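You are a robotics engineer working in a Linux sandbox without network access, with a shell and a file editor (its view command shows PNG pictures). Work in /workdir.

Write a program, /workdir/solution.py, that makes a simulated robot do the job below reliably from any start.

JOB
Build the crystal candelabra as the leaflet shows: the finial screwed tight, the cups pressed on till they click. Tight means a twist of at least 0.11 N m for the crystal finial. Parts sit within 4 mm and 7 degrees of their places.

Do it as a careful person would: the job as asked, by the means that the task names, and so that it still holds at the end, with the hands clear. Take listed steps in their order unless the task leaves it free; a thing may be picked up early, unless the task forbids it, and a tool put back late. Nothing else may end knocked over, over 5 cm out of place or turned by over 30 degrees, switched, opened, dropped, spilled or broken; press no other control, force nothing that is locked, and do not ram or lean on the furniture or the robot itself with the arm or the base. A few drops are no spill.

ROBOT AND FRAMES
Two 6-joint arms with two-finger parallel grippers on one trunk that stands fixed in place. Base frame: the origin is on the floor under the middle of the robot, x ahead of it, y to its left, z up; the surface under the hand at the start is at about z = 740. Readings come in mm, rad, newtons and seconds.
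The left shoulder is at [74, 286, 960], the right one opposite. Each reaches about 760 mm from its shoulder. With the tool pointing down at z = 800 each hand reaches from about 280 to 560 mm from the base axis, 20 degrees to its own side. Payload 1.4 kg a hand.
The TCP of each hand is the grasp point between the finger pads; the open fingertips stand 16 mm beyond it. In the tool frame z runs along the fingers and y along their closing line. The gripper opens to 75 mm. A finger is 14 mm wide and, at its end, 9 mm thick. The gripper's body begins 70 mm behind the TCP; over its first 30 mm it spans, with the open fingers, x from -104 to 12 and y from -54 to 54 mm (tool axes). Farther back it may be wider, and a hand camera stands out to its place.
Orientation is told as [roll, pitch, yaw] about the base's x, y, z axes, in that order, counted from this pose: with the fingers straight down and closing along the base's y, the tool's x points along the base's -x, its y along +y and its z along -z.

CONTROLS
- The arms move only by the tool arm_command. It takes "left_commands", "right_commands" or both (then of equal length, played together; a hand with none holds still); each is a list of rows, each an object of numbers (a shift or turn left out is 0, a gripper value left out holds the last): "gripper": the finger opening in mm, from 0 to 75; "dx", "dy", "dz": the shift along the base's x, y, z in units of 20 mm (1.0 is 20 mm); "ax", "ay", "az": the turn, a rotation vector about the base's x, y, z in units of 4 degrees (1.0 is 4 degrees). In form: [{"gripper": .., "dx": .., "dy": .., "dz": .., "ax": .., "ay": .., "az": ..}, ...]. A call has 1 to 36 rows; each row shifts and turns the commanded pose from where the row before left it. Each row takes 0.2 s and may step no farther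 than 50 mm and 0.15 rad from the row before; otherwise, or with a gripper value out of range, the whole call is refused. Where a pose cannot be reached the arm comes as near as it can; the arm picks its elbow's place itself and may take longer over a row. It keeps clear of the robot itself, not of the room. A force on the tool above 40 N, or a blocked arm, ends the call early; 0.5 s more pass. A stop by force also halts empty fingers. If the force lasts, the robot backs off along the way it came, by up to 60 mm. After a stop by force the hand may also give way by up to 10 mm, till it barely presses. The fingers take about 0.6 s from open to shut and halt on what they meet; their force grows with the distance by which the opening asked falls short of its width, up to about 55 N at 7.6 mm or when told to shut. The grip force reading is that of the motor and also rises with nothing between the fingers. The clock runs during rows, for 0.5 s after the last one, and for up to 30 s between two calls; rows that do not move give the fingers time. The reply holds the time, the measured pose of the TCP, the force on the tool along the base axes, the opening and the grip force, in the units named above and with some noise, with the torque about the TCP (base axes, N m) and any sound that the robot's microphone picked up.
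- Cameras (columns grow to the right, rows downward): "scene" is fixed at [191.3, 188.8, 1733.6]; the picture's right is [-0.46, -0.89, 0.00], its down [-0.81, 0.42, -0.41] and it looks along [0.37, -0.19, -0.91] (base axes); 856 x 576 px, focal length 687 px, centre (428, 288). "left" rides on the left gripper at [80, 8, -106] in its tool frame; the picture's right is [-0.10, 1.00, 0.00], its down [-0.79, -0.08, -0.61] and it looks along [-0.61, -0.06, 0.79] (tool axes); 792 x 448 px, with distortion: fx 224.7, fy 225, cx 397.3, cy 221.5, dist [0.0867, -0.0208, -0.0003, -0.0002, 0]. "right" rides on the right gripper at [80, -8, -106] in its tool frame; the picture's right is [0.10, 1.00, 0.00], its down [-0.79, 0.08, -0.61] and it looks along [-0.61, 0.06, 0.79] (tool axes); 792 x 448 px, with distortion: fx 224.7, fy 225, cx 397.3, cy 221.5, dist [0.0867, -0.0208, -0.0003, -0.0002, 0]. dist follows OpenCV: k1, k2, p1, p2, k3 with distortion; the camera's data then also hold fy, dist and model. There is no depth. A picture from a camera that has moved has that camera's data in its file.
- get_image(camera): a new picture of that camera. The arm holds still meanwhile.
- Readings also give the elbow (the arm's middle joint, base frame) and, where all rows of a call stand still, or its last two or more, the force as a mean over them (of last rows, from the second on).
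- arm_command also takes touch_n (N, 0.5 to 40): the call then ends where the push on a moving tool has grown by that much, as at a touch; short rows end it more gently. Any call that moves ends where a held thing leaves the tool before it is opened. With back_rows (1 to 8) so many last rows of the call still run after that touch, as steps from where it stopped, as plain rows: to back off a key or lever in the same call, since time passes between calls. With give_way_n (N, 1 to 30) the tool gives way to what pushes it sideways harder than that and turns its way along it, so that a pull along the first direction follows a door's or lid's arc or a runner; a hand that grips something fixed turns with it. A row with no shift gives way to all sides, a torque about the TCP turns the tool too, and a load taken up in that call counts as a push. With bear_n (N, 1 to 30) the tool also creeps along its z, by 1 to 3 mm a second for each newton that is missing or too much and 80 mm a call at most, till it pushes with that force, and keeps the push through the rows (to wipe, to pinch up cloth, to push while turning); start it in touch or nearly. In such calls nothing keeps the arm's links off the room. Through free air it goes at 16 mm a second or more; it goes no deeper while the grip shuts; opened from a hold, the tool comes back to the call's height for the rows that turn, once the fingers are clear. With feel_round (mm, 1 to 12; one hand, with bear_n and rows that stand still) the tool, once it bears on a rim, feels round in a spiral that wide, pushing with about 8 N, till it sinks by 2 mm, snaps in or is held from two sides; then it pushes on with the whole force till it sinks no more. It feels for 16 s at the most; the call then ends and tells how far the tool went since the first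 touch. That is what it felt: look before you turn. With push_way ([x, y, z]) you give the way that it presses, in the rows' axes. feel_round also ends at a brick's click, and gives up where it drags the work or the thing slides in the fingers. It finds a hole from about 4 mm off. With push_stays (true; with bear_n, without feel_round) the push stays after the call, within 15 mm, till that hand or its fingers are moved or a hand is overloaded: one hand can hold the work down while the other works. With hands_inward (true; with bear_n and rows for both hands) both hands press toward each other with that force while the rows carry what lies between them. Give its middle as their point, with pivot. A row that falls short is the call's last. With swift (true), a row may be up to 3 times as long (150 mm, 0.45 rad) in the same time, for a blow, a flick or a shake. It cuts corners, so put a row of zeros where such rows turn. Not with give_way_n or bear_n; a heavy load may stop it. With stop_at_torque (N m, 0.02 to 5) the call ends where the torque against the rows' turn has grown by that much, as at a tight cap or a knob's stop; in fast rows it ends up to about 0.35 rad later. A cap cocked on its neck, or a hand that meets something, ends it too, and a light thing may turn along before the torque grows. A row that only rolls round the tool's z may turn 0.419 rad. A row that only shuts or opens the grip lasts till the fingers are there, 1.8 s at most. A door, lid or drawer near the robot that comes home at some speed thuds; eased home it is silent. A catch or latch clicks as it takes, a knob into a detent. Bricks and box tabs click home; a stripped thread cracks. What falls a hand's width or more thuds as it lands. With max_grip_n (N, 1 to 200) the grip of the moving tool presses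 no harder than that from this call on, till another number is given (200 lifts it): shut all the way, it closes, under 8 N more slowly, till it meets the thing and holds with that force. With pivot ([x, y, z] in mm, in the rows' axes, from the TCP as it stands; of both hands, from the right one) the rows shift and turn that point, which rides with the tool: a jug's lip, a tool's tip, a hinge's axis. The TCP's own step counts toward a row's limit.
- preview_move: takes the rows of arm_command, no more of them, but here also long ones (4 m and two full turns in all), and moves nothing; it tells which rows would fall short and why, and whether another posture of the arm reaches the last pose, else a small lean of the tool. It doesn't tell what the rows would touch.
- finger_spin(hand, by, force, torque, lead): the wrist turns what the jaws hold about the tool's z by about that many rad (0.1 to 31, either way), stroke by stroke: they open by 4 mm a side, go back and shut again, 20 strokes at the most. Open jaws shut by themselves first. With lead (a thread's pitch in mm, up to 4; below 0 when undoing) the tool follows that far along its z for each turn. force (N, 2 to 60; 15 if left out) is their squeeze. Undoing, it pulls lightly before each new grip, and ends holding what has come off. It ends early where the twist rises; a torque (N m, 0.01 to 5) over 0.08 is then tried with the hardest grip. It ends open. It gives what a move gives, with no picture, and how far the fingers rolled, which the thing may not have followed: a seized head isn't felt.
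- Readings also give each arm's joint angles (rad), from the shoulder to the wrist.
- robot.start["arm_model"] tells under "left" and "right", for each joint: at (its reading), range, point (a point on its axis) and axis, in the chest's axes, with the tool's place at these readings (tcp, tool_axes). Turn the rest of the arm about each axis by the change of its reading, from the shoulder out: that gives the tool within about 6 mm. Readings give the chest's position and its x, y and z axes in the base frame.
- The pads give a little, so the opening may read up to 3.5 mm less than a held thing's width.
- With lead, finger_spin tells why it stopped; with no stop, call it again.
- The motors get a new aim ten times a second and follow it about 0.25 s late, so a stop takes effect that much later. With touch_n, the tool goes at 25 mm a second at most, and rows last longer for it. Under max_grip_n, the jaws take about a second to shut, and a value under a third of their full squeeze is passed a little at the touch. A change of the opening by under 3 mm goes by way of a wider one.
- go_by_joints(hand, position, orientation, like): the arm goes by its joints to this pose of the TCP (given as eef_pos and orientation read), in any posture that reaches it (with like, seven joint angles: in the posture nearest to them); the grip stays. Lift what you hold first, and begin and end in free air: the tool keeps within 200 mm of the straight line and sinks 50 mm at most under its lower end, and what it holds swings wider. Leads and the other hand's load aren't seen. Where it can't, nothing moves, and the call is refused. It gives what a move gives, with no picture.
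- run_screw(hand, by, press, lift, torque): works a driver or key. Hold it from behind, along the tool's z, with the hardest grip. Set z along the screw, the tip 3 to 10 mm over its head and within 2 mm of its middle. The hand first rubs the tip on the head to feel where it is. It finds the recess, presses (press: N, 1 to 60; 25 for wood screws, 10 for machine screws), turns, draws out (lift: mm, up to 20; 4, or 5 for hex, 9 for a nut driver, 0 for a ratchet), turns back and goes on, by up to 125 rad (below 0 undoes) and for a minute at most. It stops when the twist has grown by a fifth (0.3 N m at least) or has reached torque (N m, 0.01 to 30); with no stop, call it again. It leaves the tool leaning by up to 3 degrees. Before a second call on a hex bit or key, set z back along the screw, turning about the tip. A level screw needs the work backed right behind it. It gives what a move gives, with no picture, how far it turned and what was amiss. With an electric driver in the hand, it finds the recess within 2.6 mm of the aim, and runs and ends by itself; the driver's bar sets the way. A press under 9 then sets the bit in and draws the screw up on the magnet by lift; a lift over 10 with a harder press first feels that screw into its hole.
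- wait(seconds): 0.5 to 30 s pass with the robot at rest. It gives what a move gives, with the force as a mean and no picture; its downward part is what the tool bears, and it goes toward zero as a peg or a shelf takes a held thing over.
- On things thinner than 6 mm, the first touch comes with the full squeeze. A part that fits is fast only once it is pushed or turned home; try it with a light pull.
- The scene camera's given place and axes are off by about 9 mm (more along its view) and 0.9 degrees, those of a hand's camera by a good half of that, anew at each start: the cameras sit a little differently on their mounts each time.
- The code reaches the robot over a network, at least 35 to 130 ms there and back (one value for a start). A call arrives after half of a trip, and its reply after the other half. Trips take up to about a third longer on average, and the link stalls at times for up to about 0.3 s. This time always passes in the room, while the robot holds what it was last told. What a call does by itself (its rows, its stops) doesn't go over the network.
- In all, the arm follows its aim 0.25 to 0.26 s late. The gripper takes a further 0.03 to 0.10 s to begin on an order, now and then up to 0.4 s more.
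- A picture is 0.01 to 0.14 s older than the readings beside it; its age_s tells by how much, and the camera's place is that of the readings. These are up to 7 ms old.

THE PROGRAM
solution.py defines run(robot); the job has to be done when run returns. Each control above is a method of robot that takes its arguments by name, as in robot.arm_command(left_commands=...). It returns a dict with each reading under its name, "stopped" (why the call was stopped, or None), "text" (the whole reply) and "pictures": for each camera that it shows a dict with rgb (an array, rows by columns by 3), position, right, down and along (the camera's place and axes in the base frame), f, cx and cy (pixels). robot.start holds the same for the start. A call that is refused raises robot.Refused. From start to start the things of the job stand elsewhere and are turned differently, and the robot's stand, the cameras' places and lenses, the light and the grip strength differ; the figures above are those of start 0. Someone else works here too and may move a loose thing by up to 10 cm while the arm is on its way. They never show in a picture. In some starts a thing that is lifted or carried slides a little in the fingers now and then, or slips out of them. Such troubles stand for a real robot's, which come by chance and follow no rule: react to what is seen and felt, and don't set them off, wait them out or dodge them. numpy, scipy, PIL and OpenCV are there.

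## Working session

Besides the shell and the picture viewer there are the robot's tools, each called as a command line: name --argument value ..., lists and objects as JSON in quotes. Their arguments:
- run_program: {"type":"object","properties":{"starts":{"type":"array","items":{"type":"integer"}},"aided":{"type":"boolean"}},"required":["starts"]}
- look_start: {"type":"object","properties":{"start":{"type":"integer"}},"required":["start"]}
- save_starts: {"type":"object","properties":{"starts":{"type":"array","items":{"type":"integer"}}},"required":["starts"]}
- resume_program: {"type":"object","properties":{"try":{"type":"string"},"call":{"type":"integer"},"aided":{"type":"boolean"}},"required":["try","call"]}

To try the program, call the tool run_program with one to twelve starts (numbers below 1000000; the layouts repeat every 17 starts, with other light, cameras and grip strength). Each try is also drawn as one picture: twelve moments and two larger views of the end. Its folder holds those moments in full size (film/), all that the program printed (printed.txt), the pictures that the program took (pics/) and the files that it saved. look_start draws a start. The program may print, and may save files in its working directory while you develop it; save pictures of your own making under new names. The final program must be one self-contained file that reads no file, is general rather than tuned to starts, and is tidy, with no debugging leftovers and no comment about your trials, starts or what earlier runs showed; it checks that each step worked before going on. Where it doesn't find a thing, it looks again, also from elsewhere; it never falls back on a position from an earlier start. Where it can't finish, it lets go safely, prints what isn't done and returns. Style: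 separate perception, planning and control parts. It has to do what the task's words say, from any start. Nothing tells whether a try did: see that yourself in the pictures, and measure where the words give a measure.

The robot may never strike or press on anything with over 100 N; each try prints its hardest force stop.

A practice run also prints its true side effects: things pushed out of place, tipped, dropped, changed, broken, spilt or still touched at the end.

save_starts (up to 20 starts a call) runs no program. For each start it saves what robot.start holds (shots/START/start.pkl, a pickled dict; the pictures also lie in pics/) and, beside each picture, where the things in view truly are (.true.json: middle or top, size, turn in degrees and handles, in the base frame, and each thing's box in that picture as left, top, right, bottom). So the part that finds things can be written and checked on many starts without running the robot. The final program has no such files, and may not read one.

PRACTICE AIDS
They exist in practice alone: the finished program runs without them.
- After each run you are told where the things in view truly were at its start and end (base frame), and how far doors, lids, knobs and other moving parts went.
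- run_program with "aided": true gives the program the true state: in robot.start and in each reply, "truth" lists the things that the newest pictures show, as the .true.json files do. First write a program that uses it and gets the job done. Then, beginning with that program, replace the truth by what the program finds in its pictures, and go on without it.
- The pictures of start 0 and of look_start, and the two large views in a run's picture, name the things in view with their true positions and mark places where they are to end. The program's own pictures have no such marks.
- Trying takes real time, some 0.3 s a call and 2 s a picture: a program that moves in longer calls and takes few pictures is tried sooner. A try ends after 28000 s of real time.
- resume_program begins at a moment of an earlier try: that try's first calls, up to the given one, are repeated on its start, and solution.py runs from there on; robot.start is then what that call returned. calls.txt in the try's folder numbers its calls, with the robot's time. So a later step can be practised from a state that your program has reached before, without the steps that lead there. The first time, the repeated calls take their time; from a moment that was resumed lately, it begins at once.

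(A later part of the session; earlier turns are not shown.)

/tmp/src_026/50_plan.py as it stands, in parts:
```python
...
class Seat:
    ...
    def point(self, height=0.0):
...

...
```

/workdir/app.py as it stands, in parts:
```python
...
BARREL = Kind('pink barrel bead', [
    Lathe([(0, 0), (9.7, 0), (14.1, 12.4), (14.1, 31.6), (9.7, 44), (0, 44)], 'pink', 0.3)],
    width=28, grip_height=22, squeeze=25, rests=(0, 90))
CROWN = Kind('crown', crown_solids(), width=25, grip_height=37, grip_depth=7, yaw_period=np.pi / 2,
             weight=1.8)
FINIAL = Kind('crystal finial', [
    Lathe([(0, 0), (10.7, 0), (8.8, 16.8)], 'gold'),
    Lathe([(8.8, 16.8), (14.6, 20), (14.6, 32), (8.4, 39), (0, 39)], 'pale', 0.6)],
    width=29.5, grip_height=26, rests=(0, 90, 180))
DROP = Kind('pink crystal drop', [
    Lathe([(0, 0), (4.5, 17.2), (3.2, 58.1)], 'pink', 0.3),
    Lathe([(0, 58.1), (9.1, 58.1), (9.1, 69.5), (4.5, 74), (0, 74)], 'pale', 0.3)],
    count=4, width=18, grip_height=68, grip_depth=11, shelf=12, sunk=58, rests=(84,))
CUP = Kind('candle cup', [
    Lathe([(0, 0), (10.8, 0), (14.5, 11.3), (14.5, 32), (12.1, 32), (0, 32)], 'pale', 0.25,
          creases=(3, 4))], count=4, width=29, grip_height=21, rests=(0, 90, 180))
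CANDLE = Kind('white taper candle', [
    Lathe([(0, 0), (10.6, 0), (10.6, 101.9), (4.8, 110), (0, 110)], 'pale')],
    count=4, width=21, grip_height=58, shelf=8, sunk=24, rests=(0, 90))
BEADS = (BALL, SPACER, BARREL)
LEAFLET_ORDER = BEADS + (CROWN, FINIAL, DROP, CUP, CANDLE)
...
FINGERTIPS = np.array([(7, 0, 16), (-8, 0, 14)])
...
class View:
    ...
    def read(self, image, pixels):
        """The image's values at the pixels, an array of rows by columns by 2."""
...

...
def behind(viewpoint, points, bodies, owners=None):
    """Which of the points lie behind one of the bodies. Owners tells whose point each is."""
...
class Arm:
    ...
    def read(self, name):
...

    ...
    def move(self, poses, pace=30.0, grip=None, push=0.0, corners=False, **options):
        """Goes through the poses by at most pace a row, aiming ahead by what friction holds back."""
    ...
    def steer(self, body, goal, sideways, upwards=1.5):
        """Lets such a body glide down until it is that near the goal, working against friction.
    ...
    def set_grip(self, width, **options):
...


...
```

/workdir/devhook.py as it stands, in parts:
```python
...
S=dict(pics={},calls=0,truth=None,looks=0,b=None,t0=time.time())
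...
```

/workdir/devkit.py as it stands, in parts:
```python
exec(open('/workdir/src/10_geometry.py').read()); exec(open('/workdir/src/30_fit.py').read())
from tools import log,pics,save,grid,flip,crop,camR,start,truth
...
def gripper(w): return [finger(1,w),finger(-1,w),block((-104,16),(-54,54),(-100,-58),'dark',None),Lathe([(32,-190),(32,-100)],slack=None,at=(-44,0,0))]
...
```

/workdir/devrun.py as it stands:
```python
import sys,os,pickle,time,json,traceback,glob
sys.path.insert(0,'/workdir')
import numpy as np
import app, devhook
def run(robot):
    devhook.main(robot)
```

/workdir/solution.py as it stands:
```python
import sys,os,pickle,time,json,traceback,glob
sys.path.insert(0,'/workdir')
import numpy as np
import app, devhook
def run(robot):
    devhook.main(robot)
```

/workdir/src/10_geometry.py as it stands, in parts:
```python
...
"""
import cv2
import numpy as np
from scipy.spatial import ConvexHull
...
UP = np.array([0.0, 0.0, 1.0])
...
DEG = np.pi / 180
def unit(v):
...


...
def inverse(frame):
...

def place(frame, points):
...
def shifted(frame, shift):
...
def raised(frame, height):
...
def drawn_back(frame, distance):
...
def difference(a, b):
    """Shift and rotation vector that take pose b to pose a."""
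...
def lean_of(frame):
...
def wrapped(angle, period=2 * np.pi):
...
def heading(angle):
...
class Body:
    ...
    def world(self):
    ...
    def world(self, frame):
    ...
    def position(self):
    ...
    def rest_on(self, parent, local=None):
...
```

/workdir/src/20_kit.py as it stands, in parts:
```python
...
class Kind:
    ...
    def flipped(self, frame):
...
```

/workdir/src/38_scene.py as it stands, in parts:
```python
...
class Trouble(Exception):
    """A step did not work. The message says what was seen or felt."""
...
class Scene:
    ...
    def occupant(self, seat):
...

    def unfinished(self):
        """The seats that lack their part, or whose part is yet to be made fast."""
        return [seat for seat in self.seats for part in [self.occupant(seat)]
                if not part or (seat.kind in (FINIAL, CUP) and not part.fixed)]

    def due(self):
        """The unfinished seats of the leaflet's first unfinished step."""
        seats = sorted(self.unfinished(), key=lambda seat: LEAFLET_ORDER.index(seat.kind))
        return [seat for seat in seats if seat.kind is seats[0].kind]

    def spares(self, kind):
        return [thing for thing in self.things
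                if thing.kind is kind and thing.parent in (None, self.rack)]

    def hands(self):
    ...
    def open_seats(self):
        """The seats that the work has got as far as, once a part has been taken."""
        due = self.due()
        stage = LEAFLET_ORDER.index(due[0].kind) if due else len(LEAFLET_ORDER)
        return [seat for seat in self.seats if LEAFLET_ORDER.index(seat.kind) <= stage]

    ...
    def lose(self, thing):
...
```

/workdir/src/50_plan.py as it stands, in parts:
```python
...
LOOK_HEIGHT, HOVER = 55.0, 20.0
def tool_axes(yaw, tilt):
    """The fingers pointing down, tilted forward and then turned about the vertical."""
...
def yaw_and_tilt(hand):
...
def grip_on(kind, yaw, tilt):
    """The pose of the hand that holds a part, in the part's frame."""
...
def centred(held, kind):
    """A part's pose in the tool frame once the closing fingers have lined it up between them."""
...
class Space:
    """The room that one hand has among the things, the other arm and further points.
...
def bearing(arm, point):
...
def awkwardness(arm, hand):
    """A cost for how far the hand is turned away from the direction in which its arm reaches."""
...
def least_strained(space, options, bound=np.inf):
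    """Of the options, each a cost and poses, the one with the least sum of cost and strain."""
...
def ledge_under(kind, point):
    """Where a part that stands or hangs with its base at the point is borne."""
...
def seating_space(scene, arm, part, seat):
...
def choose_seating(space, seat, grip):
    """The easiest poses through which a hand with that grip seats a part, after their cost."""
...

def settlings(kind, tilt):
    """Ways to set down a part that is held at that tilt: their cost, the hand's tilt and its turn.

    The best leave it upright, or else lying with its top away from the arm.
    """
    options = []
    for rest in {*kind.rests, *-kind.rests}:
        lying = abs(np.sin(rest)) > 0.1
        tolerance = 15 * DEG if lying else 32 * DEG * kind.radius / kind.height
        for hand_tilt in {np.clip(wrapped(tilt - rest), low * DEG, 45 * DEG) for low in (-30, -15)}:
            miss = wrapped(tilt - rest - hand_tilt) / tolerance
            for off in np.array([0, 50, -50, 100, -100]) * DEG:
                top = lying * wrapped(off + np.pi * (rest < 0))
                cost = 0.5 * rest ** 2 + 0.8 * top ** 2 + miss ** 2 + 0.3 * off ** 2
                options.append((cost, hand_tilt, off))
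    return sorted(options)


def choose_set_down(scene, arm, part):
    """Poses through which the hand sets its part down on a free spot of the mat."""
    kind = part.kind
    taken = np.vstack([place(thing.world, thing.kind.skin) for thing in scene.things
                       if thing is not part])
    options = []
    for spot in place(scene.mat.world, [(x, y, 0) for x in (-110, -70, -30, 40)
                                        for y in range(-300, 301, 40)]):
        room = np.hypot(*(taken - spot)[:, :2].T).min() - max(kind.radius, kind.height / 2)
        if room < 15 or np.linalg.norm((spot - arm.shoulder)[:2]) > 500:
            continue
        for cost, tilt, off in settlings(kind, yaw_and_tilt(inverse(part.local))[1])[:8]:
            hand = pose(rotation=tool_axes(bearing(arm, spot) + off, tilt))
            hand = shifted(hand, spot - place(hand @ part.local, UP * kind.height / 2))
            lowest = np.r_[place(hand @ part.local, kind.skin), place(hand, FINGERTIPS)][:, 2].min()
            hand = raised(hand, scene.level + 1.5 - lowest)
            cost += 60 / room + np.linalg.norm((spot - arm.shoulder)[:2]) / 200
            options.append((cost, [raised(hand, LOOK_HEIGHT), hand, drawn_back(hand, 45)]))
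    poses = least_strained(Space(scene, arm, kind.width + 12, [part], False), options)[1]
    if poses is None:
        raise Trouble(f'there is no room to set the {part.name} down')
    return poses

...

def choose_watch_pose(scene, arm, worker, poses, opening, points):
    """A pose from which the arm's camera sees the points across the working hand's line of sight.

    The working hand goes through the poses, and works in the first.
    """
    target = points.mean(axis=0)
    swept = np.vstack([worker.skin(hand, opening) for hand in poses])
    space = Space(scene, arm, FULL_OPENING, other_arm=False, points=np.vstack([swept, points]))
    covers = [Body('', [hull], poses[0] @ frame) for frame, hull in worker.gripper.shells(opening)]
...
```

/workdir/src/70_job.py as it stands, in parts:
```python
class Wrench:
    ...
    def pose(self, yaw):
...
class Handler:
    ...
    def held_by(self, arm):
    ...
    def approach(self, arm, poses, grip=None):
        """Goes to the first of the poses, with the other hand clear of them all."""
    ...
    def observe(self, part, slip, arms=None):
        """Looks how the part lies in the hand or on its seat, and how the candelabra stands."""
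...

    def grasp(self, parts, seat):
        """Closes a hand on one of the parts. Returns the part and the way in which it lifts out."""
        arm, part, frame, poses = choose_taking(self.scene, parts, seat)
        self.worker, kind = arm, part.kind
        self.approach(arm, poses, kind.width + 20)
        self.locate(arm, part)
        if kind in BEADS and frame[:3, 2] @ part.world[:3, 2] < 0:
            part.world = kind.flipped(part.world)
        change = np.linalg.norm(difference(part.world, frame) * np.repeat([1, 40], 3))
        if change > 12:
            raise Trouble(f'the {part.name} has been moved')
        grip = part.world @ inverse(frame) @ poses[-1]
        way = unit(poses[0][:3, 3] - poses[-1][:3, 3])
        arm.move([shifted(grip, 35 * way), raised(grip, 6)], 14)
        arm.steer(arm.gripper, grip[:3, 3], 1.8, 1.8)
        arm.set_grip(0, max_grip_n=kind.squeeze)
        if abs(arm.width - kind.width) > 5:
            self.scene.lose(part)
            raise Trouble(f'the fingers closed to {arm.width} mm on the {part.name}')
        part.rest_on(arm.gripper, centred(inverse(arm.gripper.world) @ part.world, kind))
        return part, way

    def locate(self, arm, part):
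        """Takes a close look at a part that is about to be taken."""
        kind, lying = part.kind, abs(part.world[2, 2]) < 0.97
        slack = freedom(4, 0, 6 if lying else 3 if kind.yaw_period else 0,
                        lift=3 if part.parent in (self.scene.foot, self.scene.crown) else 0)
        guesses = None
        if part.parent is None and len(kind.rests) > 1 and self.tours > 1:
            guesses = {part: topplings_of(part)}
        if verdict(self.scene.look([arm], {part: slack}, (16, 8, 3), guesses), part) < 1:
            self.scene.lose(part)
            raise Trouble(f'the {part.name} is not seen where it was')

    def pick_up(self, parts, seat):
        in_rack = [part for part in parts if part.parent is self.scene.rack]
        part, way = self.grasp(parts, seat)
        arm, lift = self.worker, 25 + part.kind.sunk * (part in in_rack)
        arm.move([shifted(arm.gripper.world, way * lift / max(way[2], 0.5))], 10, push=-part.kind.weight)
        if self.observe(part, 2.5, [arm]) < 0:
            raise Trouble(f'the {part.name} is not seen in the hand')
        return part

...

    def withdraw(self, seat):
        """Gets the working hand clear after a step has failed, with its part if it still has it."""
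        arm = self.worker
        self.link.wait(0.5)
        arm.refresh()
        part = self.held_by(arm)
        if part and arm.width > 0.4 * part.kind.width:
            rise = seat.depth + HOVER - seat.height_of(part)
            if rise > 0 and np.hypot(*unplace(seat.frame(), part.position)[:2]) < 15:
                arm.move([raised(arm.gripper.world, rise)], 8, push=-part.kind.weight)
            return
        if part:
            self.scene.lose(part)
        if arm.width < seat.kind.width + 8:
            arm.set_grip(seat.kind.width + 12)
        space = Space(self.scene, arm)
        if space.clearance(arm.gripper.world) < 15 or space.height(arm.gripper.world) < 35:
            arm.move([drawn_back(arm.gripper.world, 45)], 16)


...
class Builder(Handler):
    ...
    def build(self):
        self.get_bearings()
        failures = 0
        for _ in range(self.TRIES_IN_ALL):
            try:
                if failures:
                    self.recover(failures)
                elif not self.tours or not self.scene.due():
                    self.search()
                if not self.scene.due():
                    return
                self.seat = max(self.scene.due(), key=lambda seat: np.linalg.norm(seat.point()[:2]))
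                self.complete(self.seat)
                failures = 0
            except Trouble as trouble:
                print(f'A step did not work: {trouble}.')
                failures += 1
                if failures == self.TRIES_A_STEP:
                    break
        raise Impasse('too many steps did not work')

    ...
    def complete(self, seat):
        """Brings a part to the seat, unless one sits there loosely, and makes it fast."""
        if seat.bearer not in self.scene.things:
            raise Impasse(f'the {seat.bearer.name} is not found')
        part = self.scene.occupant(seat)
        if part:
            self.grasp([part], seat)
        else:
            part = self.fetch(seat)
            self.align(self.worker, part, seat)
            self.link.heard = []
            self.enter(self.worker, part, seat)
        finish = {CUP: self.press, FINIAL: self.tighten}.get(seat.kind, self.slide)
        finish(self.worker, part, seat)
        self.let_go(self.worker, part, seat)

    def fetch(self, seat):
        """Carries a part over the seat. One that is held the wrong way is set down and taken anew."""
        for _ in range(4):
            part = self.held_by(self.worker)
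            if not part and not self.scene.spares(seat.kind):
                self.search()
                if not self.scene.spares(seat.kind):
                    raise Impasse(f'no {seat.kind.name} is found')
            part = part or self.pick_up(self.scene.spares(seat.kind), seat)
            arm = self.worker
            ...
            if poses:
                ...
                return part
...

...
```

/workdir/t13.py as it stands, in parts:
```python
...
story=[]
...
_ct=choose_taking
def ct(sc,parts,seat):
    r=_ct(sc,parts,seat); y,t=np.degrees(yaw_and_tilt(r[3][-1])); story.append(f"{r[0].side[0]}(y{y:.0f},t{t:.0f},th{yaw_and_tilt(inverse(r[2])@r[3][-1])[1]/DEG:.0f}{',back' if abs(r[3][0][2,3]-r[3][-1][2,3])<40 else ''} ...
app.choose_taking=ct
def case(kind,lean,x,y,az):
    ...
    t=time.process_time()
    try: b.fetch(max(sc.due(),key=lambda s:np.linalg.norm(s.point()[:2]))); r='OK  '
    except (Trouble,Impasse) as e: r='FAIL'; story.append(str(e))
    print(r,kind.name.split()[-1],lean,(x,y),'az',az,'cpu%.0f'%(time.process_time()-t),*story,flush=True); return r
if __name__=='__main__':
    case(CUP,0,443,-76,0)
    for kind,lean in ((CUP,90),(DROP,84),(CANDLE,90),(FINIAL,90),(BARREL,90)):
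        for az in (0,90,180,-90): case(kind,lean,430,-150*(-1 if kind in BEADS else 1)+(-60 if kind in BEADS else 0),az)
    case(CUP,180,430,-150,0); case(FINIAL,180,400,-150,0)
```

```bash
cd /workdir && python3 - <<'EOF'
p='src/50_plan.py'; s=open(p).read()
a=s.index('def settlings('); b=s.index('def choose_watch_pose')
s=s[:a]+'''def settlings(kind, tilt):
    """Ways to set down a part held at that tilt: cost, the hand's tilt and turn, the part's rest.

    The best leave it upright, or else lying with its top away from the arm.
    """
    options = []
    for rest in {*kind.rests, *-kind.rests}:
        lying = abs(np.sin(rest)) > 0.1
        tolerance = 15 * DEG if lying else 32 * DEG * kind.radius / kind.height
        for hand_tilt in {np.clip(wrapped(tilt - rest), -limit * DEG, (15 + limit) * DEG)
                          for limit in (15, 30)}:
            miss = wrapped(tilt - rest - hand_tilt) / tolerance
            for off in np.array([0, 40, -40, 70, -70, 100, -100]) * DEG:
                top = lying * wrapped(off + np.pi * (rest < 0))
                cost = 0.5 * rest ** 2 + 1.2 * top ** 2 + miss ** 2 + 0.3 * off ** 2
                options.append((cost, hand_tilt, off, rest))
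    return sorted(options)


def choose_set_down(scene, arm, part):
    """Poses through which the hand sets its part down on the mat, with room to take it anew."""
    kind = part.kind
    taken = np.vstack([place(thing.world, thing.kind.skin) for thing in scene.things
                       if thing is not part])
    ways, options = settlings(kind, yaw_and_tilt(inverse(part.local))[1])[:12], []
    for spot in place(scene.mat.world, [(x, y, 0) for x in (-110, -70, -30, 40)
                                        for y in range(-300, 301, 40)]):
        room = np.hypot(*(taken - spot)[:, :2].T).min() - max(kind.radius, kind.height / 2)
        away = np.linalg.norm((spot - arm.shoulder)[:2])
        for cost, tilt, off, rest in ways if room > 15 and away < 500 else []:
            yaw = bearing(arm, spot) + off
            hand = pose(rotation=tool_axes(yaw, tilt))
            hand = shifted(hand, spot - place(hand @ part.local, UP * kind.height / 2))
            lowest = np.r_[place(hand @ part.local, kind.skin), place(hand, FINGERTIPS)][:, 2].min()
            hand = raised(hand, scene.level + 1.5 - lowest)
            again = pose(spot + UP * 20, tool_axes(yaw + np.pi * (rest < 0), (-10 if rest else 40) * DEG))
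            options.append((cost + 60 / room + away / 200, [
                raised(hand, LOOK_HEIGHT), raised(again, LOOK_HEIGHT), again, hand, drawn_back(hand, 45)]))
    poses = least_strained(Space(scene, arm, kind.width + 12, [part], False), options)[1]
    if poses is None:
        raise Trouble(f'there is no room to set the {part.name} down')
    return poses[0], poses[-2]


def takings(arm, part, frame, tilt):
    """Ways to take a part in that frame at that tilt against it: their cost and the hand's poses.

    The hand comes from above, or else from behind.
    """
    kind, on_end = part.kind, abs(frame[2, 2]) > 0.97
    x, y, _ = (heading(bearing(arm, frame[:3, 3])) if on_end else -UP) @ frame[:3, :3]
    floor = place(frame, kind.skin)[:, 2].min()
    lift = max(LOOK_HEIGHT, kind.sunk + 15 if part.parent else 0)
    options = []
    for yaw in np.arctan2(y, x) + np.arange(0, 360, 12 if on_end else 180) * DEG:
        hand = frame @ grip_on(kind, yaw, tilt)
        hand = raised(hand, max(0, floor + 1.5 - place(hand, FINGERTIPS)[:, 2].min()))
        cost, (yaw, hand_tilt) = awkwardness(arm, hand), yaw_and_tilt(hand)
        if np.isfinite(cost) and -38 * DEG < hand_tilt < 63 * DEG:
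            ways = [(0, UP)] + [(1.5, unit(0.35 * UP - heading(yaw)))] * (part.parent is None)
            options += [(cost + extra, [shifted(hand, way * lift), shifted(hand, way * 25), hand])
                        for extra, way in ways]
    return options


class Taking:
    """How an arm takes a part that it sees in that frame: the hand's opening and its poses."""

    def __init__(self, arm, part, frame, opening, poses):
        self.arm, self.part, self.frame, self.opening, self.poses = arm, part, frame, opening, poses
        self.grip = inverse(frame) @ poses[-1]
        self.way_out = unit(poses[0][:3, 3] - poses[-1][:3, 3])


def easiest_taking(scene, part, seat, narrow, bound):
    """The cost of the easiest way to take the part for its seat, if under the bound, and that way.

    A grip with which the hand can't seat the part is the last choice, for it needs setting down.
    With narrow, the fingers open less, and may brush what stands beside the part.
    """
    kind, best = part.kind, (bound, None)
    tilts = [(0.15 * rank, tilt) for rank, tilt in enumerate(seat.tilts)]
    tilts += sorted((1.5 + min(abs(tilt - seat.tilts[0]), 1.5), tilt)
                    for tilt in np.arange(-180, 180, 10) * DEG)
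    frames = [part.world] + [kind.flipped(part.world)] * (kind in BEADS)
    for arm in sorted(scene.arms, key=lambda arm: np.linalg.norm(part.position - arm.shoulder)):
        crossing = max(0, -part.position[1] * np.sign(arm.shoulder[1])) / 50
        at_part = Space(scene, arm, kind.width + (3 if narrow else 20), [part], False,
                        rest=ledge_under(kind, part.position) if part.parent else None)
        at_seat = seating_space(scene, arm, part, seat)
        for (tilt_cost, tilt), frame in itertools.product(tilts, frames):
            spare = best[0] - crossing - tilt_cost - Space.LEAST_STRAIN
            options = takings(arm, part, frame, tilt) if spare > Space.LEAST_STRAIN else []
            for group in [[option] for option in options] if kind.yaw_period else [options]:
                cost, poses = least_strained(at_part, group, spare)
                if poses:
                    taking = Taking(arm, part, frame, kind.width + (11 if narrow else 20), poses)
                    onward = min(choose_seating(at_seat, seat, taking.grip)[0],
                                 10 + 2 * settlings(kind, tilt)[0][0])
                    best = min(best, (crossing + tilt_cost + cost + onward, taking), key=first)
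    return best


def choose_taking(scene, parts):
    """How to take one of the parts, upright and near ones first, or else one that is in the way."""
    parts = sorted(parts, key=lambda part: np.linalg.norm(part.position[:2]) + 1000 * lean_of(part.world))
    neighbours = sorted((thing for thing in scene.things if thing.parent is None
                         and thing.kind.width and thing.kind is not CROWN and thing not in parts),
                        key=lambda thing: np.linalg.norm(thing.position - parts[0].position))
    neighbours = [thing for thing in neighbours
                  if np.linalg.norm(thing.position - parts[0].position) < 60 + parts[0].kind.height]
    for group, narrow in itertools.product((parts, neighbours), (False, True)):
        best = (np.inf, None)
        for order, part in enumerate(group):
            cost, taking = easiest_taking(scene, part, scene.seat_for(part), narrow, best[0] - 2 * order)
            if taking:
                best = (cost + 2 * order, taking)
        if best[1]:
            return best[1]
    raise Trouble(f'no hand can take the {parts[0].name}')


'''+s[b:]
open(p,'w').write(s)
p='src/10_geometry.py'; s=open(p).read()
s=s.replace("import cv2\n","import itertools\n\nimport cv2\n")
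open(p,'w').write(s)
p='src/38_scene.py'; s=open(p).read()
a=s.index('    def unfinished(self)'); b=s.index('    def spares')
s=s[:a]+'''    def unfinished(self):
        """The seats that lack their part, or whose part is yet to be made fast.

        They come in the leaflet's order, and within a step from the far side to the near.
        """
        seats = [seat for seat in self.seats for part in [self.occupant(seat)]
                 if not part or (seat.kind in (FINIAL, CUP) and not part.fixed)]
        return sorted(seats, key=lambda seat: (LEAFLET_ORDER.index(seat.kind),
                                               -np.linalg.norm(seat.point()[:2])))

    def seat_for(self, part):
        return next(seat for seat in self.unfinished() if seat.kind is part.kind)

'''+s[b:]
s=s.replace('''        """The seats that the work has got as far as, once a part has been taken."""
        due = self.due()
''','''        """The seats that the work has got as far as."""
        due = self.unfinished()
''')
open(p,'w').write(s)
p='src/70_job.py'; s=open(p).read()
a=s.index('    def grasp(self'); b=s.index('    def locate(')
s=s[:a]+'''    def grasp(self, taking):
        """Closes a hand on a part."""
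        arm, part, kind = taking.arm, taking.part, taking.part.kind
        self.worker = arm
        self.approach(arm, taking.poses, taking.opening)
        self.locate(arm, part)
        if kind in BEADS and taking.frame[:3, 2] @ part.world[:3, 2] < 0:
            part.world = kind.flipped(part.world)
        if np.linalg.norm(difference(part.world, taking.frame) * np.repeat([1, 40], 3)) > 12:
            raise Trouble(f'the {part.name} has been moved')
        grip = part.world @ taking.grip
        arm.move([shifted(grip, 35 * taking.way_out), raised(grip, 6)], 14)
        arm.steer(arm.gripper, grip[:3, 3], 1.8, 1.8)
        arm.set_grip(0, max_grip_n=kind.squeeze)
        if abs(arm.width - kind.width) > 5:
            self.scene.lose(part)
            raise Trouble(f'the fingers closed to {arm.width} mm on the {part.name}')
        part.rest_on(arm.gripper, centred(inverse(arm.gripper.world) @ part.world, kind))

'''+s[b:]
a=s.index('    def pick_up(self'); b=s.index('    def withdraw(')
s=s[:a]+'''    def pick_up(self, taking):
        arm, part = taking.arm, taking.part
        lift = (25 + part.kind.sunk * (part.parent is not None)) / max(taking.way_out[2], 0.5)
        self.grasp(taking)
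        arm.move([shifted(arm.gripper.world, taking.way_out * lift)], 10, push=-part.kind.weight)
        if self.observe(part, 2.5, [arm]) < 0:
            raise Trouble(f'the {part.name} is not seen in the hand')
        return part

    def set_down(self, arm, part):
        """Puts a part on the mat. It is sought anew after that, for it may settle either way."""
        high, low = choose_set_down(self.scene, arm, part)
        self.approach(arm, [high, low])
        self.observe(part, 2.5, [arm])
        lowest = place(low @ part.local, part.kind.skin)[:, 2].min()
        low = raised(low, max(0, self.scene.level + 1 - lowest))
        arm.move([low], 8, push=-part.kind.weight)
        arm.set_grip(part.kind.width + 12)
        self.scene.lose(part)
        arm.move([drawn_back(low, 45)], 16)

'''+s[b:]
s=s.replace("not self.scene.due()","not self.scene.unfinished()").replace("self.seat = max(self.scene.due(), key=lambda seat: np.linalg.norm(seat.point()[:2]))","self.seat = self.scene.unfinished()[0]")
s=s.replace("self.grasp([part], seat)","self.grasp(choose_taking(self.scene, [part]))").replace("self.pick_up(self.scene.spares(seat.kind), seat)","self.pick_up(choose_taking(self.scene, self.scene.spares(seat.kind)))")
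s=s.replace("        for _ in range(4):\n            part = self.held_by(self.worker)","        for _ in range(5):\n            part = self.held_by(self.worker)")
open(p,'w').write(s)
s=open('t13.py').read()
a=s.index('def ct('); b=s.index('app.choose_taking')
s=s[:a]+'''def ct(sc,parts):
    r=_ct(sc,parts); y,t=np.degrees(yaw_and_tilt(r.poses[-1])); S['kind']=r.part.kind
    story.append(f"{r.arm.side[0]}(y{y:.0f},t{t:.0f},th{yaw_and_tilt(r.grip)[1]/DEG:.0f}{',back' if r.way_out[2]<.9 else ''}{',narrow' if r.opening<r.part.kind.width+15 else ''}{',OTHER' if r.part not in parts else ''})"); return r
'''+s[b:]
s=s.replace("max(sc.due(),key=lambda s:np.linalg.norm(s.point()[:2]))","sc.unfinished()[0]")
s=s[:s.index("if __name__")]+'''if __name__=='__main__':
    rng=np.random.default_rng(int(sys.argv[1]))
    for kind in (CUP,DROP,CANDLE,FINIAL,BARREL,CUP,DROP,CANDLE)*int(sys.argv[2]):
        while 1:
            u=rng.uniform(); src={CUP:(455,-230),DROP:(480,-230),CANDLE:(480,-230),FINIAL:(383,-230),BARREL:(390,150)}[kind]
            x,y=(np.array(src)*(1-u)+u*np.array([450,-30])+rng.normal(0,25,2)).round().astype(int).tolist()
            if case(kind,round(rng.choice(kind.rests)/DEG),x,y,int(rng.integers(-180,180))): break
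'''
open('t13.py','w').write(s)
EOF
export OMP_NUM_THREADS=1 OPENBLAS_NUM_THREADS=1; python3 build.py dev; (python3 t13.py 1 3 > tmp/a.txt 2>&1 &  python3 t13.py 2 3 > tmp/b.txt 2>&1; wait); cat tmp/a.txt tmp/b.txt | cut -c1-220 | sort
```

```text
FAIL cup 0 (444, -48) az -138 cpu3 no hand can take the candle cup
FAIL cup 180 (442, -54) az 150 cpu3 no hand can take the candle cup
FAIL cup 90 (498, -102) az -149 cpu0 no hand can take the candle cup
FAIL drop 84 (431, -81) az 52 cpu12 r(y57,t40,th40,OTHER) rest0@386,-223,az44 r(y62,t40,th40,OTHER) rest0@386,-303,az98 r(y1,t40,th40,OTHER) rest0@387,-183,az24 r(y20,t40,th40,OTHER) rest0@387,-183,az30 r(y20,t40,th40,OT
FAIL drop 84 (452, -95) az 112 cpu14 r(y57,t40,th40,OTHER) rest0@387,-143,az60 r(y62,t40,th40,OTHER) rest0@386,-223,az-74 r(y2,t40,th40,OTHER) rest0@387,-143,az-20 r(y2,t40,th40,OTHER) rest0@387,-143,az-23 r(y2,t40,th40,
FAIL drop 84 (479, -184) az 92 cpu15 r(y66,t40,th40,OTHER) rest0@386,-263,az-81 r(y38,t40,th40,OTHER) rest0@387,-103,az-93 r(y9,t45,th45,OTHER) rest0@387,-183,az41 r(y92,t26,th110,back,narrow) the place for the right han
FAIL drop 84 (490, -115) az 99 cpu10 r(y57,t40,th40,OTHER) rest0@387,-143,az60 r(y62,t40,th40,OTHER) rest0@386,-223,az-74 r(y2,t40,th40,OTHER) rest0@387,-103,az-26 r(y66,t40,th40,OTHER) rest0@386,-303,az-20 r(y31,t40,th4
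FAIL drop 84 (491, -118) az 136 cpu8 r(y57,t40,th40,OTHER) rest0@387,-143,az84 r(y62,t40,th40,OTHER) rest0@386,-223,az36 r(y66,t40,th40,OTHER) rest0@386,-303,az-99 r(y2,t40,th40,OTHER) rest0@387,-103,az-17 no hand can ta
FAIL drop 84 (503, -129) az 43 cpu12 r(y45,t40,th40,OTHER) rest0@387,-143,az-38 r(y62,t40,th40,OTHER) rest0@386,-223,az130 r(y14,t40,th40,OTHER) rest0@387,-103,az-137 r(y31,t40,th40,OTHER) rest0@387,-103,az70 r(y31,t40,t
FAIL drop 84 (507, -239) az -89 cpu10 r(y62,t40,th40,OTHER) rest0@386,-223,az-27 r(y21,t45,th45,OTHER) rest0@387,-103,az78 r(y-42,t45,th45,OTHER) rest0@386,-303,az-115 r(y-2,t40,th40,OTHER) rest0@466,-303,az2 r(y12,t40,t
FAIL finial 0 (451, -85) az 0 cpu3 l(y15,t60,th60) the left hand has no clear way
OK   bead 0 (369, 89) az 62 cpu2 l(y-34,t45,th45)
OK   bead 0 (391, 106) az 0 cpu1 l(y-30,t45,th45)
OK   bead 0 (417, 27) az -112 cpu2 l(y-25,t45,th45)
OK   bead 0 (432, 46) az -49 cpu2 l(y-34,t45,th45)
OK   bead 90 (421, 98) az -21 cpu3 r(y159,t-30,th60)
OK   bead 90 (433, -21) az -166 cpu4 r(y14,t50,th-40) rest0@386,-303,az110 r(y12,t45,th45)
OK   candle 0 (439, -65) az 92 cpu1 r(y44,t60,th60)
OK   candle 0 (454, -148) az -176 cpu1 r(y21,t50,th50)
OK   candle 0 (458, -151) az -87 cpu1 r(y33,t50,th50)
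OK   candle 0 (469, -90) az 150 cpu3 r(y39,t60,th60)
OK   candle 0 (471, -119) az 121 cpu1 r(y36,t55,th55)
OK   candle 0 (477, -169) az -139 cpu2 r(y5,t50,th50)
OK   candle 0 (482, -241) az 101 cpu2 r(y-4,t50,th50)
OK   candle 0 (485, -121) az 91 cpu3 r(y35,t55,th55)
OK   candle 90 (416, -129) az -108 cpu2 r(y72,t40,th-50) rest90@386,-303,az80 r(y80,t-35,th55)
OK   candle 90 (449, -180) az 3 cpu1 r(y3,t20,th110) rest90@386,-303,az-0 r(y-0,t-10,th80)
OK   candle 90 (451, -106) az 96 cpu2 r(y-84,t-30,th-120) rest90@386,-303,az80 r(y80,t-35,th55)
OK   candle 90 (470, -199) az 143 cpu4 r(y-37,t40,th-50) rest90@386,-303,az80 r(y80,t-35,th55)
OK   cup 0 (448, -76) az -92 cpu2 r(y42,t50,th50)
OK   cup 0 (458, -153) az 135 cpu1 r(y56,t35,th35)
OK   cup 180 (428, -191) az 135 cpu4 r(y-91,t-30,th150) rest90@386,-303,az-0 r(y-0,t-10,th80)
OK   cup 180 (473, -119) az 161 cpu3 r(y48,t50,th-130) rest90@386,-303,az80 r(y80,t-30,th60)
OK   cup 90 (417, -146) az -123 cpu2 r(y57,t50,th-40) rest0@386,-303,az-110 r(y-0,t30,th30)
OK   cup 90 (441, -188) az -147 cpu1 r(y33,t50,th-40) rest0@386,-303,az-110 r(y-0,t30,th30)
OK   cup 90 (449, -127) az 130 cpu2 r(y130,t-30,th60,back)
OK   cup 90 (450, -193) az -141 cpu1 r(y39,t50,th-40) rest0@386,-303,az-110 r(y-0,t30,th30)
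OK   cup 90 (470, -196) az 103 cpu2 r(y103,t-0,th90,back,narrow)
OK   drop 84 (404, -42) az 173 cpu2 r(y-7,t54,th-30) rest84@387,-103,az141 r(y141,t-34,th50)
OK   drop 84 (416, -106) az -67 cpu4 r(y-27,t40,th40,OTHER) rest0@386,-223,az14 r(y-67,t-4,th80)
OK   drop 84 (430, -119) az -158 cpu2 r(y22,t44,th-40) rest84@387,-103,az141 r(y141,t-34,th50)
OK   drop 84 (473, -97) az -153 cpu4 r(y69,t40,th40,OTHER) rest0@386,-223,az130 r(y27,t54,th-30) rest84@387,-103,az141 r(y141,t-34,th50)
OK   drop 84 (482, -181) az -88 cpu9 r(y-27,t40,th40,OTHER) rest0@387,-143,az3 r(y-10,t45,th45,OTHER) rest0@386,-223,az95 r(y92,t4,th-80,narrow) rest84@386,-303,az-80 r(y-80,t-34,th50)
OK   finial 0 (392, -132) az -101 cpu1 r(y27,t40,th40)
OK   finial 0 (421, -65) az 65 cpu1 r(y57,t50,th50)
OK   finial 90 (351, -159) az 7 cpu1 r(y7,t-0,th90)
OK   finial 90 (373, -246) az 95 cpu1 r(y95,t-30,th60)
OK   finial 90 (401, -176) az -136 cpu2 r(y44,t50,th-40) rest0@386,-303,az110 r(y-0,t40,th40)
```

```bash
cd /workdir && ls && wc -l src/*.py && cat plan.py && cat devhook.py && cat build.py
```

```text
D.json
F.json
__pycache__
app.py
ba.py
build.py
devhook.py
devkit.py
devrun.py
dv.py
exp1.py
exp2.py
explib.py
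fba.py
kin.py
pics
plan.py
poses.pkl
runs
shots
solution.py
src
start0
t1.py
t10.py
t11.py
t12.py
t13.py
t2.py
t3.py
t4.py
t5.py
t6.py
t7.py
t8.py
t9.py
tmp
tools.py
   310 src/10_geometry.py
   193 src/20_kit.py
   280 src/30_fit.py
   184 src/35_find.py
   217 src/38_scene.py
    89 src/40_arm_model.py
   383 src/50_plan.py
   196 src/60_control.py
   410 src/70_job.py
  2262 total
from devhook import *
def go(robot):
    rng=np.random.default_rng(int(abs(robot.start['left_eef_pos'][0])*10))
    b=Builder(robot); b.prepare(); sc=b.scene
    kinds=[BALL,SPACER,BARREL,FINIAL,DROP,DROP,CUP,CUP,CANDLE,CANDLE]
    when={}
    for k in kinds: when.setdefault(k,[]).append(rng.uniform(0.05,0.75))
    arm_falls(when)
    for k in kinds:
        seat=Seat(k,b.foot,upright(-40*(k.count>1),-40*(k.count>1),175),10,(40,35,45,30))
        try: b.fetch(seat)
        except Trouble as t: log('##',t)
        arm=b.stance.arm; p=b.held_by(arm)
        if p: sc.forget(p)
        elif 0: pass
    views=[]; truths=[]
    for tour in range(2):
        for arm in b.arms:
            for hand in lookouts(sc,arm,tour):
                b.travel(arm,hand,20); views.append(sc.snapshot(arm)); truths.append(S['truth'])
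    for arm in b.arms: b.travel(arm,park_pose(arm))
    pic=b.link.picture('scene'); truths.append(S['truth'])
    for v in views: v.rgb=v.rgb.astype(np.uint8); v.colours=None
    dump((b,views,truths,pic,robot.start['pictures']['scene']),'fallen.pkl')
import os,pickle,time,json,traceback,glob,sys
import numpy as np, cv2
import app
from app import *
np.set_printoptions(precision=1,suppress=True,linewidth=200)
U=np.r_[1,1,1,DEG,DEG,DEG]
S=dict(pics={},calls=0,truth=None,looks=0,b=None,t0=time.time())
LOG=None
def log(*a):
    print(*a,file=LOG,flush=True)
def say(*a):
    print(*a); log('##',*a)
app.print=say
S['aim']={}
_play=Arm.play
def play(self,aims,*a,**k):
    S['aim'][self.side]=aims[-1]; return _play(self,aims,*a,**k)
Arm.play=play
class Spy:
    def __init__(s,r): s.r=r; s.start=r.start; s.Refused=r.Refused; S['truth']=r.start.get('truth')
    def __getattr__(s,name):
        f=getattr(s.r,name)
        def call(**k):
            rep=f(**k); S['calls']+=1
            if rep.get('truth'): S['truth']=rep['truth']
            if name!='get_image':
                for h in('left','right'):
                    if h+'_commands' in k or k.get('hand')==h or name=='wait':
                        rows=k.get(h+'_commands',[]); d=np.array([[r.get(x,0) for x in('dx','dy','dz','ax','ay','az')] for r in rows]).reshape(-1,6).sum(0)*np.repeat([20,4],3)
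                        arm=[a for a in S['b'].arms if a.side==h][0] if S['b'] else None
                        rd=pose(rep[h+'_eef_pos'],Rotation.from_euler('xyz',rep[h+'_orientation']).as_matrix()@FINGERS_DOWN)
                        log(f"{S['calls']} t{rep['t']} {h[0]} n{len(rows)} d{d} at{rd[:3,3]} lag{difference(rd,S['aim'].get(h,rd))/U} F{rep[h+'_contact_force']} T{rep[h+'_ft_torque']} w{rep[h+'_width']} g{rep[h+'_grip_force']}",{a:b for a,b in k.items() if 'commands' not in a} or '',rep['stopped'] or '',[l for l in rep['text'].split('\n') if not l.startswith(('t:','left_','right_','chest')) and 'joints allow' not in l] or '')
                S.setdefault('replies',[]).append((S['calls'],k,{a:b for a,b in rep.items() if a!='pictures'}))
            return rep
        return call
def paint(o,k=2):
    im=cv2.resize(o.view.rgb.astype(np.uint8),None,fx=k,fy=k,interpolation=cv2.INTER_CUBIC)
    pts,e,w=o.misfit(.6)
    for (u,v),ww in zip(o.view.project(pts),w): cv2.circle(im,(int((u+.5)*k*8-4),int((v+.5)*k*8-4)),7,(0,255,0) if ww>.4 else (255,60,60),-1,cv2.LINE_AA,3)
    return im[::-1,::-1]
KEY={'foot':'foot','crown':'crown'}
def true_err(body,foot):
    T=S['truth']
    if not T or foot is None: return ''
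    f=[t for t in T if 'foot' in t['name']]; c=[t for t in T if body.name in t['name']]
    if not f or not c: return ''
    mine=place(body.world,UP*body.kind.height/2)-place(foot.world,UP*90)
    t=min(c,key=lambda t:np.linalg.norm(np.subtract(t['centre'],f[0]['centre'])-mine))
    return f"err{mine-np.subtract(t['centre'],f[0]['centre'])} true{t['centre']} tilt{t['tilt']} yaw{t['yaw']}"
def dump(obj,path):
    b=S['b']; r=b.link.robot; rd=b.link.readings; b.link.robot=None; b.link.readings={k:v for k,v in rd.items() if k!='pictures'}
    class P(pickle.Pickler):
        def persistent_id(s,o):
            if isinstance(o,Kind): return [k for k,v in vars(app).items() if v is o][0]
            if isinstance(o,(Lathe,Hull)):
                for k,v in vars(app).items():
                    if isinstance(v,Kind) and any(o is x for x in v.solids): return (k,[o is x for x in v.solids].index(True))
    with open(path,'wb') as f: P(f).dump(obj)
    b.link.robot=r; b.link.readings=rd
def load(path):
    class Q(pickle.Unpickler):
        def find_class(s,m,n): return type('Stance',(),{}) if n=='Stance' else super().find_class(m,n)
        def persistent_load(s,p):
            if isinstance(p,str): return getattr(app,p)
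            L=getattr(app,p[0]).solids; return L[min(p[1],len(L)-1)]
    obj=Q(open(path,'rb')).load()
    b=obj[0] if isinstance(obj,tuple) else obj
    if 'kit' not in b.scene.__dict__:
        sc=b.scene; old=sc.__dict__.pop('things'); sc.kit=list(old); sc.missing=[]; sc.refuted=[]
        for k in (FOOT,RACK)+LEAFLET_ORDER:
            for _ in range(k.count-sum(t.kind is k for t in old)): sc.kit.append(k.body(np.eye(4))); sc.missing.append(sc.kit[-1])
        sc.kit.sort(key=lambda t:((FOOT,RACK)+LEAFLET_ORDER).index(t.kind))
        sc.foot,sc.rack,sc.crown=(next(t for t in sc.kit if t.kind is k) for k in (FOOT,RACK,CROWN))
        sc.seats,sc.holes=leaflet_seats(sc.foot,sc.crown),rack_holes(sc.rack); b.worker=b.arms[1]; b.tours=1; b.seat=sc.seats[0]
        for t in sc.kit: t.fixed=t.kind in (FINIAL,CUP) and t.parent in (sc.foot,sc.crown)
    for t in b.scene.kit: t.solids=list(t.kind.solids)
    return obj
_look=Scene.look; _pic=Link.picture
def picture(self,c):
    p=_pic(self,c); S['pics'][c]=dict(p); return p
def look(self,arms,loose=None,*a,**k):
    S['looks']+=1; n=S['looks']; S['pics']={}; pred=[x.gripper.world for x in arms]; before={b:b.local.copy() for b in loose or {}}; t=time.process_time()
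    dump((S['b'],arms,loose,a,k,S['truth']),f'looks/{n:03d}.pkl')
    out=_look(self,arms,loose,*a,**k); t=time.process_time()-t
    for c,p in S['pics'].items(): p['rgb']=cv2.imencode('.png',p['rgb'],[cv2.IMWRITE_PNG_COMPRESSION,1])[1]
    pickle.dump((S['pics'],S['truth']),open(f'looks/{n:03d}.pics','wb'))
    cv2.imwrite(f'looks/{n:03d}.jpg',np.vstack([paint(o) for o in out])[...,::-1],[cv2.IMWRITE_JPEG_QUALITY,88])
    log(f"  LOOK {n} cpu{t:.1f}",*[f"{x.side[0]} q{o.misfit(.6)[2].mean():.2f}/{len(o.points)} d{difference(x.gripper.world,p)/U}" for x,o,p in zip(arms,out,pred)])
    foot=self.foot if self.foot in self.things else None
    low=[f"{t.name.split()[-1]}@{t.position[0]:.0f},{t.position[1]:.0f}:{mean_support(out,t):.2f}/{sum(o.support(t)[1] for o in out)}" for t in self.things if verdict(out,t)<1 and sum(o.support(t)[1] for o in out)>=16]
    if low: log('     LOW',*low)
    for b in loose or {}:
        par=b.parent.world if b.parent else np.eye(4)
        log(f"     {b.name}",*[f"{o.support(b)[0]:.2f}/{o.support(b)[1]}" for o in out],f"moved{difference(b.world,par@before[b])/U} +-{b.doubt/U} at{b.position} lean{lean_of(b.world)/DEG:.1f}",true_err(b,foot) if b is not foot else [ (t['centre'],t['yaw'],t['tilt']) for t in S['truth'] or [] if 'foot' in t['name']])
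    return out
def checkpoint(name):
    dump(S['b'],f"state_{S['calls']}_{name}.pkl"); say('checkpoint',name,'call',S['calls'],'t',S['b'].link.readings['t'],'real',round(time.time()-S['t0']))
def resume(robot,run,call):
    f=glob.glob(f'/workdir/runs/{run:03d}_*/state_{call}_*.pkl')[0]; b=load(f); b.link.robot=robot; S['calls']=call; S['b']=b
    if 'left_eef_pos' in robot.start: b.link.readings=robot.start
    b.link.heard=[]
    for a in b.arms:
        d=a.deviation
        if 'flanks' not in d.__dict__:
            import scipy.linalg
            d.flanks=np.zeros(3); d.state=np.r_[d.BACKLASH,d.state]; d.covariance=scipy.linalg.block_diag(np.diag(d.LASTING[:3]**2),d.covariance)
    return b
def main(robot):
    global LOG
    LOG=open('dev.log','w'); os.makedirs('looks',exist_ok=True); Scene.look=look; Link.picture=picture; S['t0']=time.time()
    g={}; exec(open('/workdir/plan.py').read(),g)
    try: g['go'](Spy(robot))
    except Exception: say(traceback.format_exc())
    finally:
        pickle.dump(S.get('replies',[]),open('replies.pkl','wb'))
        if S['b']: checkpoint('end')

def wrap(cls,name,pre=None,post=None):
    f=getattr(cls,name)
    def g(self,*a,**k):
        if pre: pre(self,*a,**k)
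        r=f(self,*a,**k)
        if post: post(self,r,*a,**k)
        return r
    setattr(cls,name,g)
def _init(self,r,*a): S['b']=self
wrap(Builder,'__init__',post=_init)
def _fill(self,r,seat):
    dump(self,f"state_{S['calls']}_{seat.kind.name.split()[-1]}.pkl")
    say(seat.kind.name.split()[-1],self.worker.side[0],f"t{S.get('tilt',0):.0f} c{S['calls']} {self.link.readings['t']:.0f}s in{S.get('in')}")
wrap(Builder,'complete',post=_fill)
def _stock(self,r,views,least,fallen): log('## stock',[t.name for t in self.missing],[(t.name.split()[-1],t.position.round().tolist(),round(lean_of(t.world)/DEG)) for t in S['missing'] if t not in self.missing])
def _stock0(self,views,least,fallen):
    S['missing']=list(self.missing); keep=[(v.rgb,v.colours) for v in views]
    for v in views: v.rgb=v.rgb.astype(np.uint8); v.colours=None
    dump((S['b'],views,least,fallen,S['truth']),f"looks/stock_{S['calls']}.pkl")
    for v,k in zip(views,keep): v.rgb,v.colours=k
wrap(Scene,'take_stock',_stock0,_stock)
def _e0(self,arm,part,seat): S['in']=S['calls']; S['tilt']=yaw_and_tilt(inverse(part.local))[1]/DEG; log('## enter')
def _e1(self,r,arm,part,seat): S['in']=S['calls']-S['in']; log('## entered',part.position-seat.point(seat.depth))
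wrap(Builder,'enter',_e0,_e1)
wrap(Builder,'recover',pre=lambda self,n:dump(self,f"state_{S['calls']}_trouble.pkl"))
wrap(Handler,'locate',pre=lambda self,arm,part:log('## pick',part.name,part.position,'lean',round(lean_of(part.world)/DEG),arm.side,np.degrees(yaw_and_tilt(arm.gripper.world))))
wrap(Handler,'set_down',pre=lambda self,arm,part:say('set down',part.name,'held at',round(yaw_and_tilt(inverse(part.local))[1]/DEG)))
wrap(Builder,'crown_twist',post=lambda self,r,*a:log('## twist',r/DEG))
wrap(Scene,'follow',pre=lambda self,v,t:S.update(was=t.position.copy()),post=lambda self,r,v,t:(say if r and np.linalg.norm(S['was']-t.position)>8 else log)('follow',t.name,S['was'],r,t.position))

# ---- deliberate drops for practice
def let_fall(arm,aims,share,*a,**k):
    n=max(1,int(round(share*len(aims)))); b=S['b']; part=b.held_by(arm)
    steps=[difference(q,p)/np.repeat([20,4*DEG],3) for p,q in zip([arm.aim]+aims,aims)][:n+2]
    rows=[dict(zip(('dx','dy','dz','ax','ay','az'),map(float,s))) for s in steps]
    rows[min(n,len(rows)-1)]['gripper']=float(part.kind.width+9)
    b.link.command(**{arm.side+'_commands':rows}); b.link.command(**{arm.side+'_commands':[{'gripper':0.0}]})
    arm.aim=aims[len(rows)-1]; arm.refresh(); say('LET FALL',part.name,arm.gripper.position)
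    b.link.readings=dict(b.link.readings,text=b.link.readings['text']+'\nthe held thing left the tool')
    raise Trouble('the held thing left the tool (practice)')
def arm_falls(when):
    """when: dict kind -> list of shares (or None) for successive carries"""
    inner=Arm.play; _travel=Handler.travel
    def travel(self,arm,*a,**k):
        p=self.held_by(arm); S['fall']=when[p.kind].pop(0) if p and when.get(p.kind) else None
        S['faller']=arm
        try: return _travel(self,arm,*a,**k)
        finally: S['fall']=None
    def play(self,aims,*a,**k):
        if S.get('fall') is not None and self is S['faller']: return let_fall(self,aims,S['fall'])
        return inner(self,aims,*a,**k)
    Handler.travel=travel; Arm.play=play
def all_truth():
    return S.setdefault('all',{})

def teleport(arm,hand):
    reading,angles=arm._solve(hand); assert angles is not None
    rd=arm.link.readings=dict(arm.link.readings); s=arm.side
    rd[s+'_eef_pos']=reading[:3,3]; rd[s+'_orientation']=Rotation.from_matrix(reading[:3,:3]@FINGERS_DOWN).as_euler('xyz')
    q=np.array(rd[s+'_joint angles'],float); q[arm.chain.used]=angles; rd[s+'_joint angles']=q; arm.aim=reading; arm.refresh()
def revive(views):
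    for v in views: v.rgb=v.rgb.astype(np.float32); v.colours=v._classify()
    return views
import glob,sys
src=''.join(open(f).read().rstrip('\n')+'\n\n\n' for f in sorted(glob.glob('/workdir/src/*.py'))).rstrip('\n')+'\n'
open('/workdir/app.py','w').write(src)
if 'final' in sys.argv: open('/workdir/solution.py','w').write(src)
elif 'dev' in sys.argv: open('/workdir/solution.py','w').write(open('/workdir/devrun.py').read())
```

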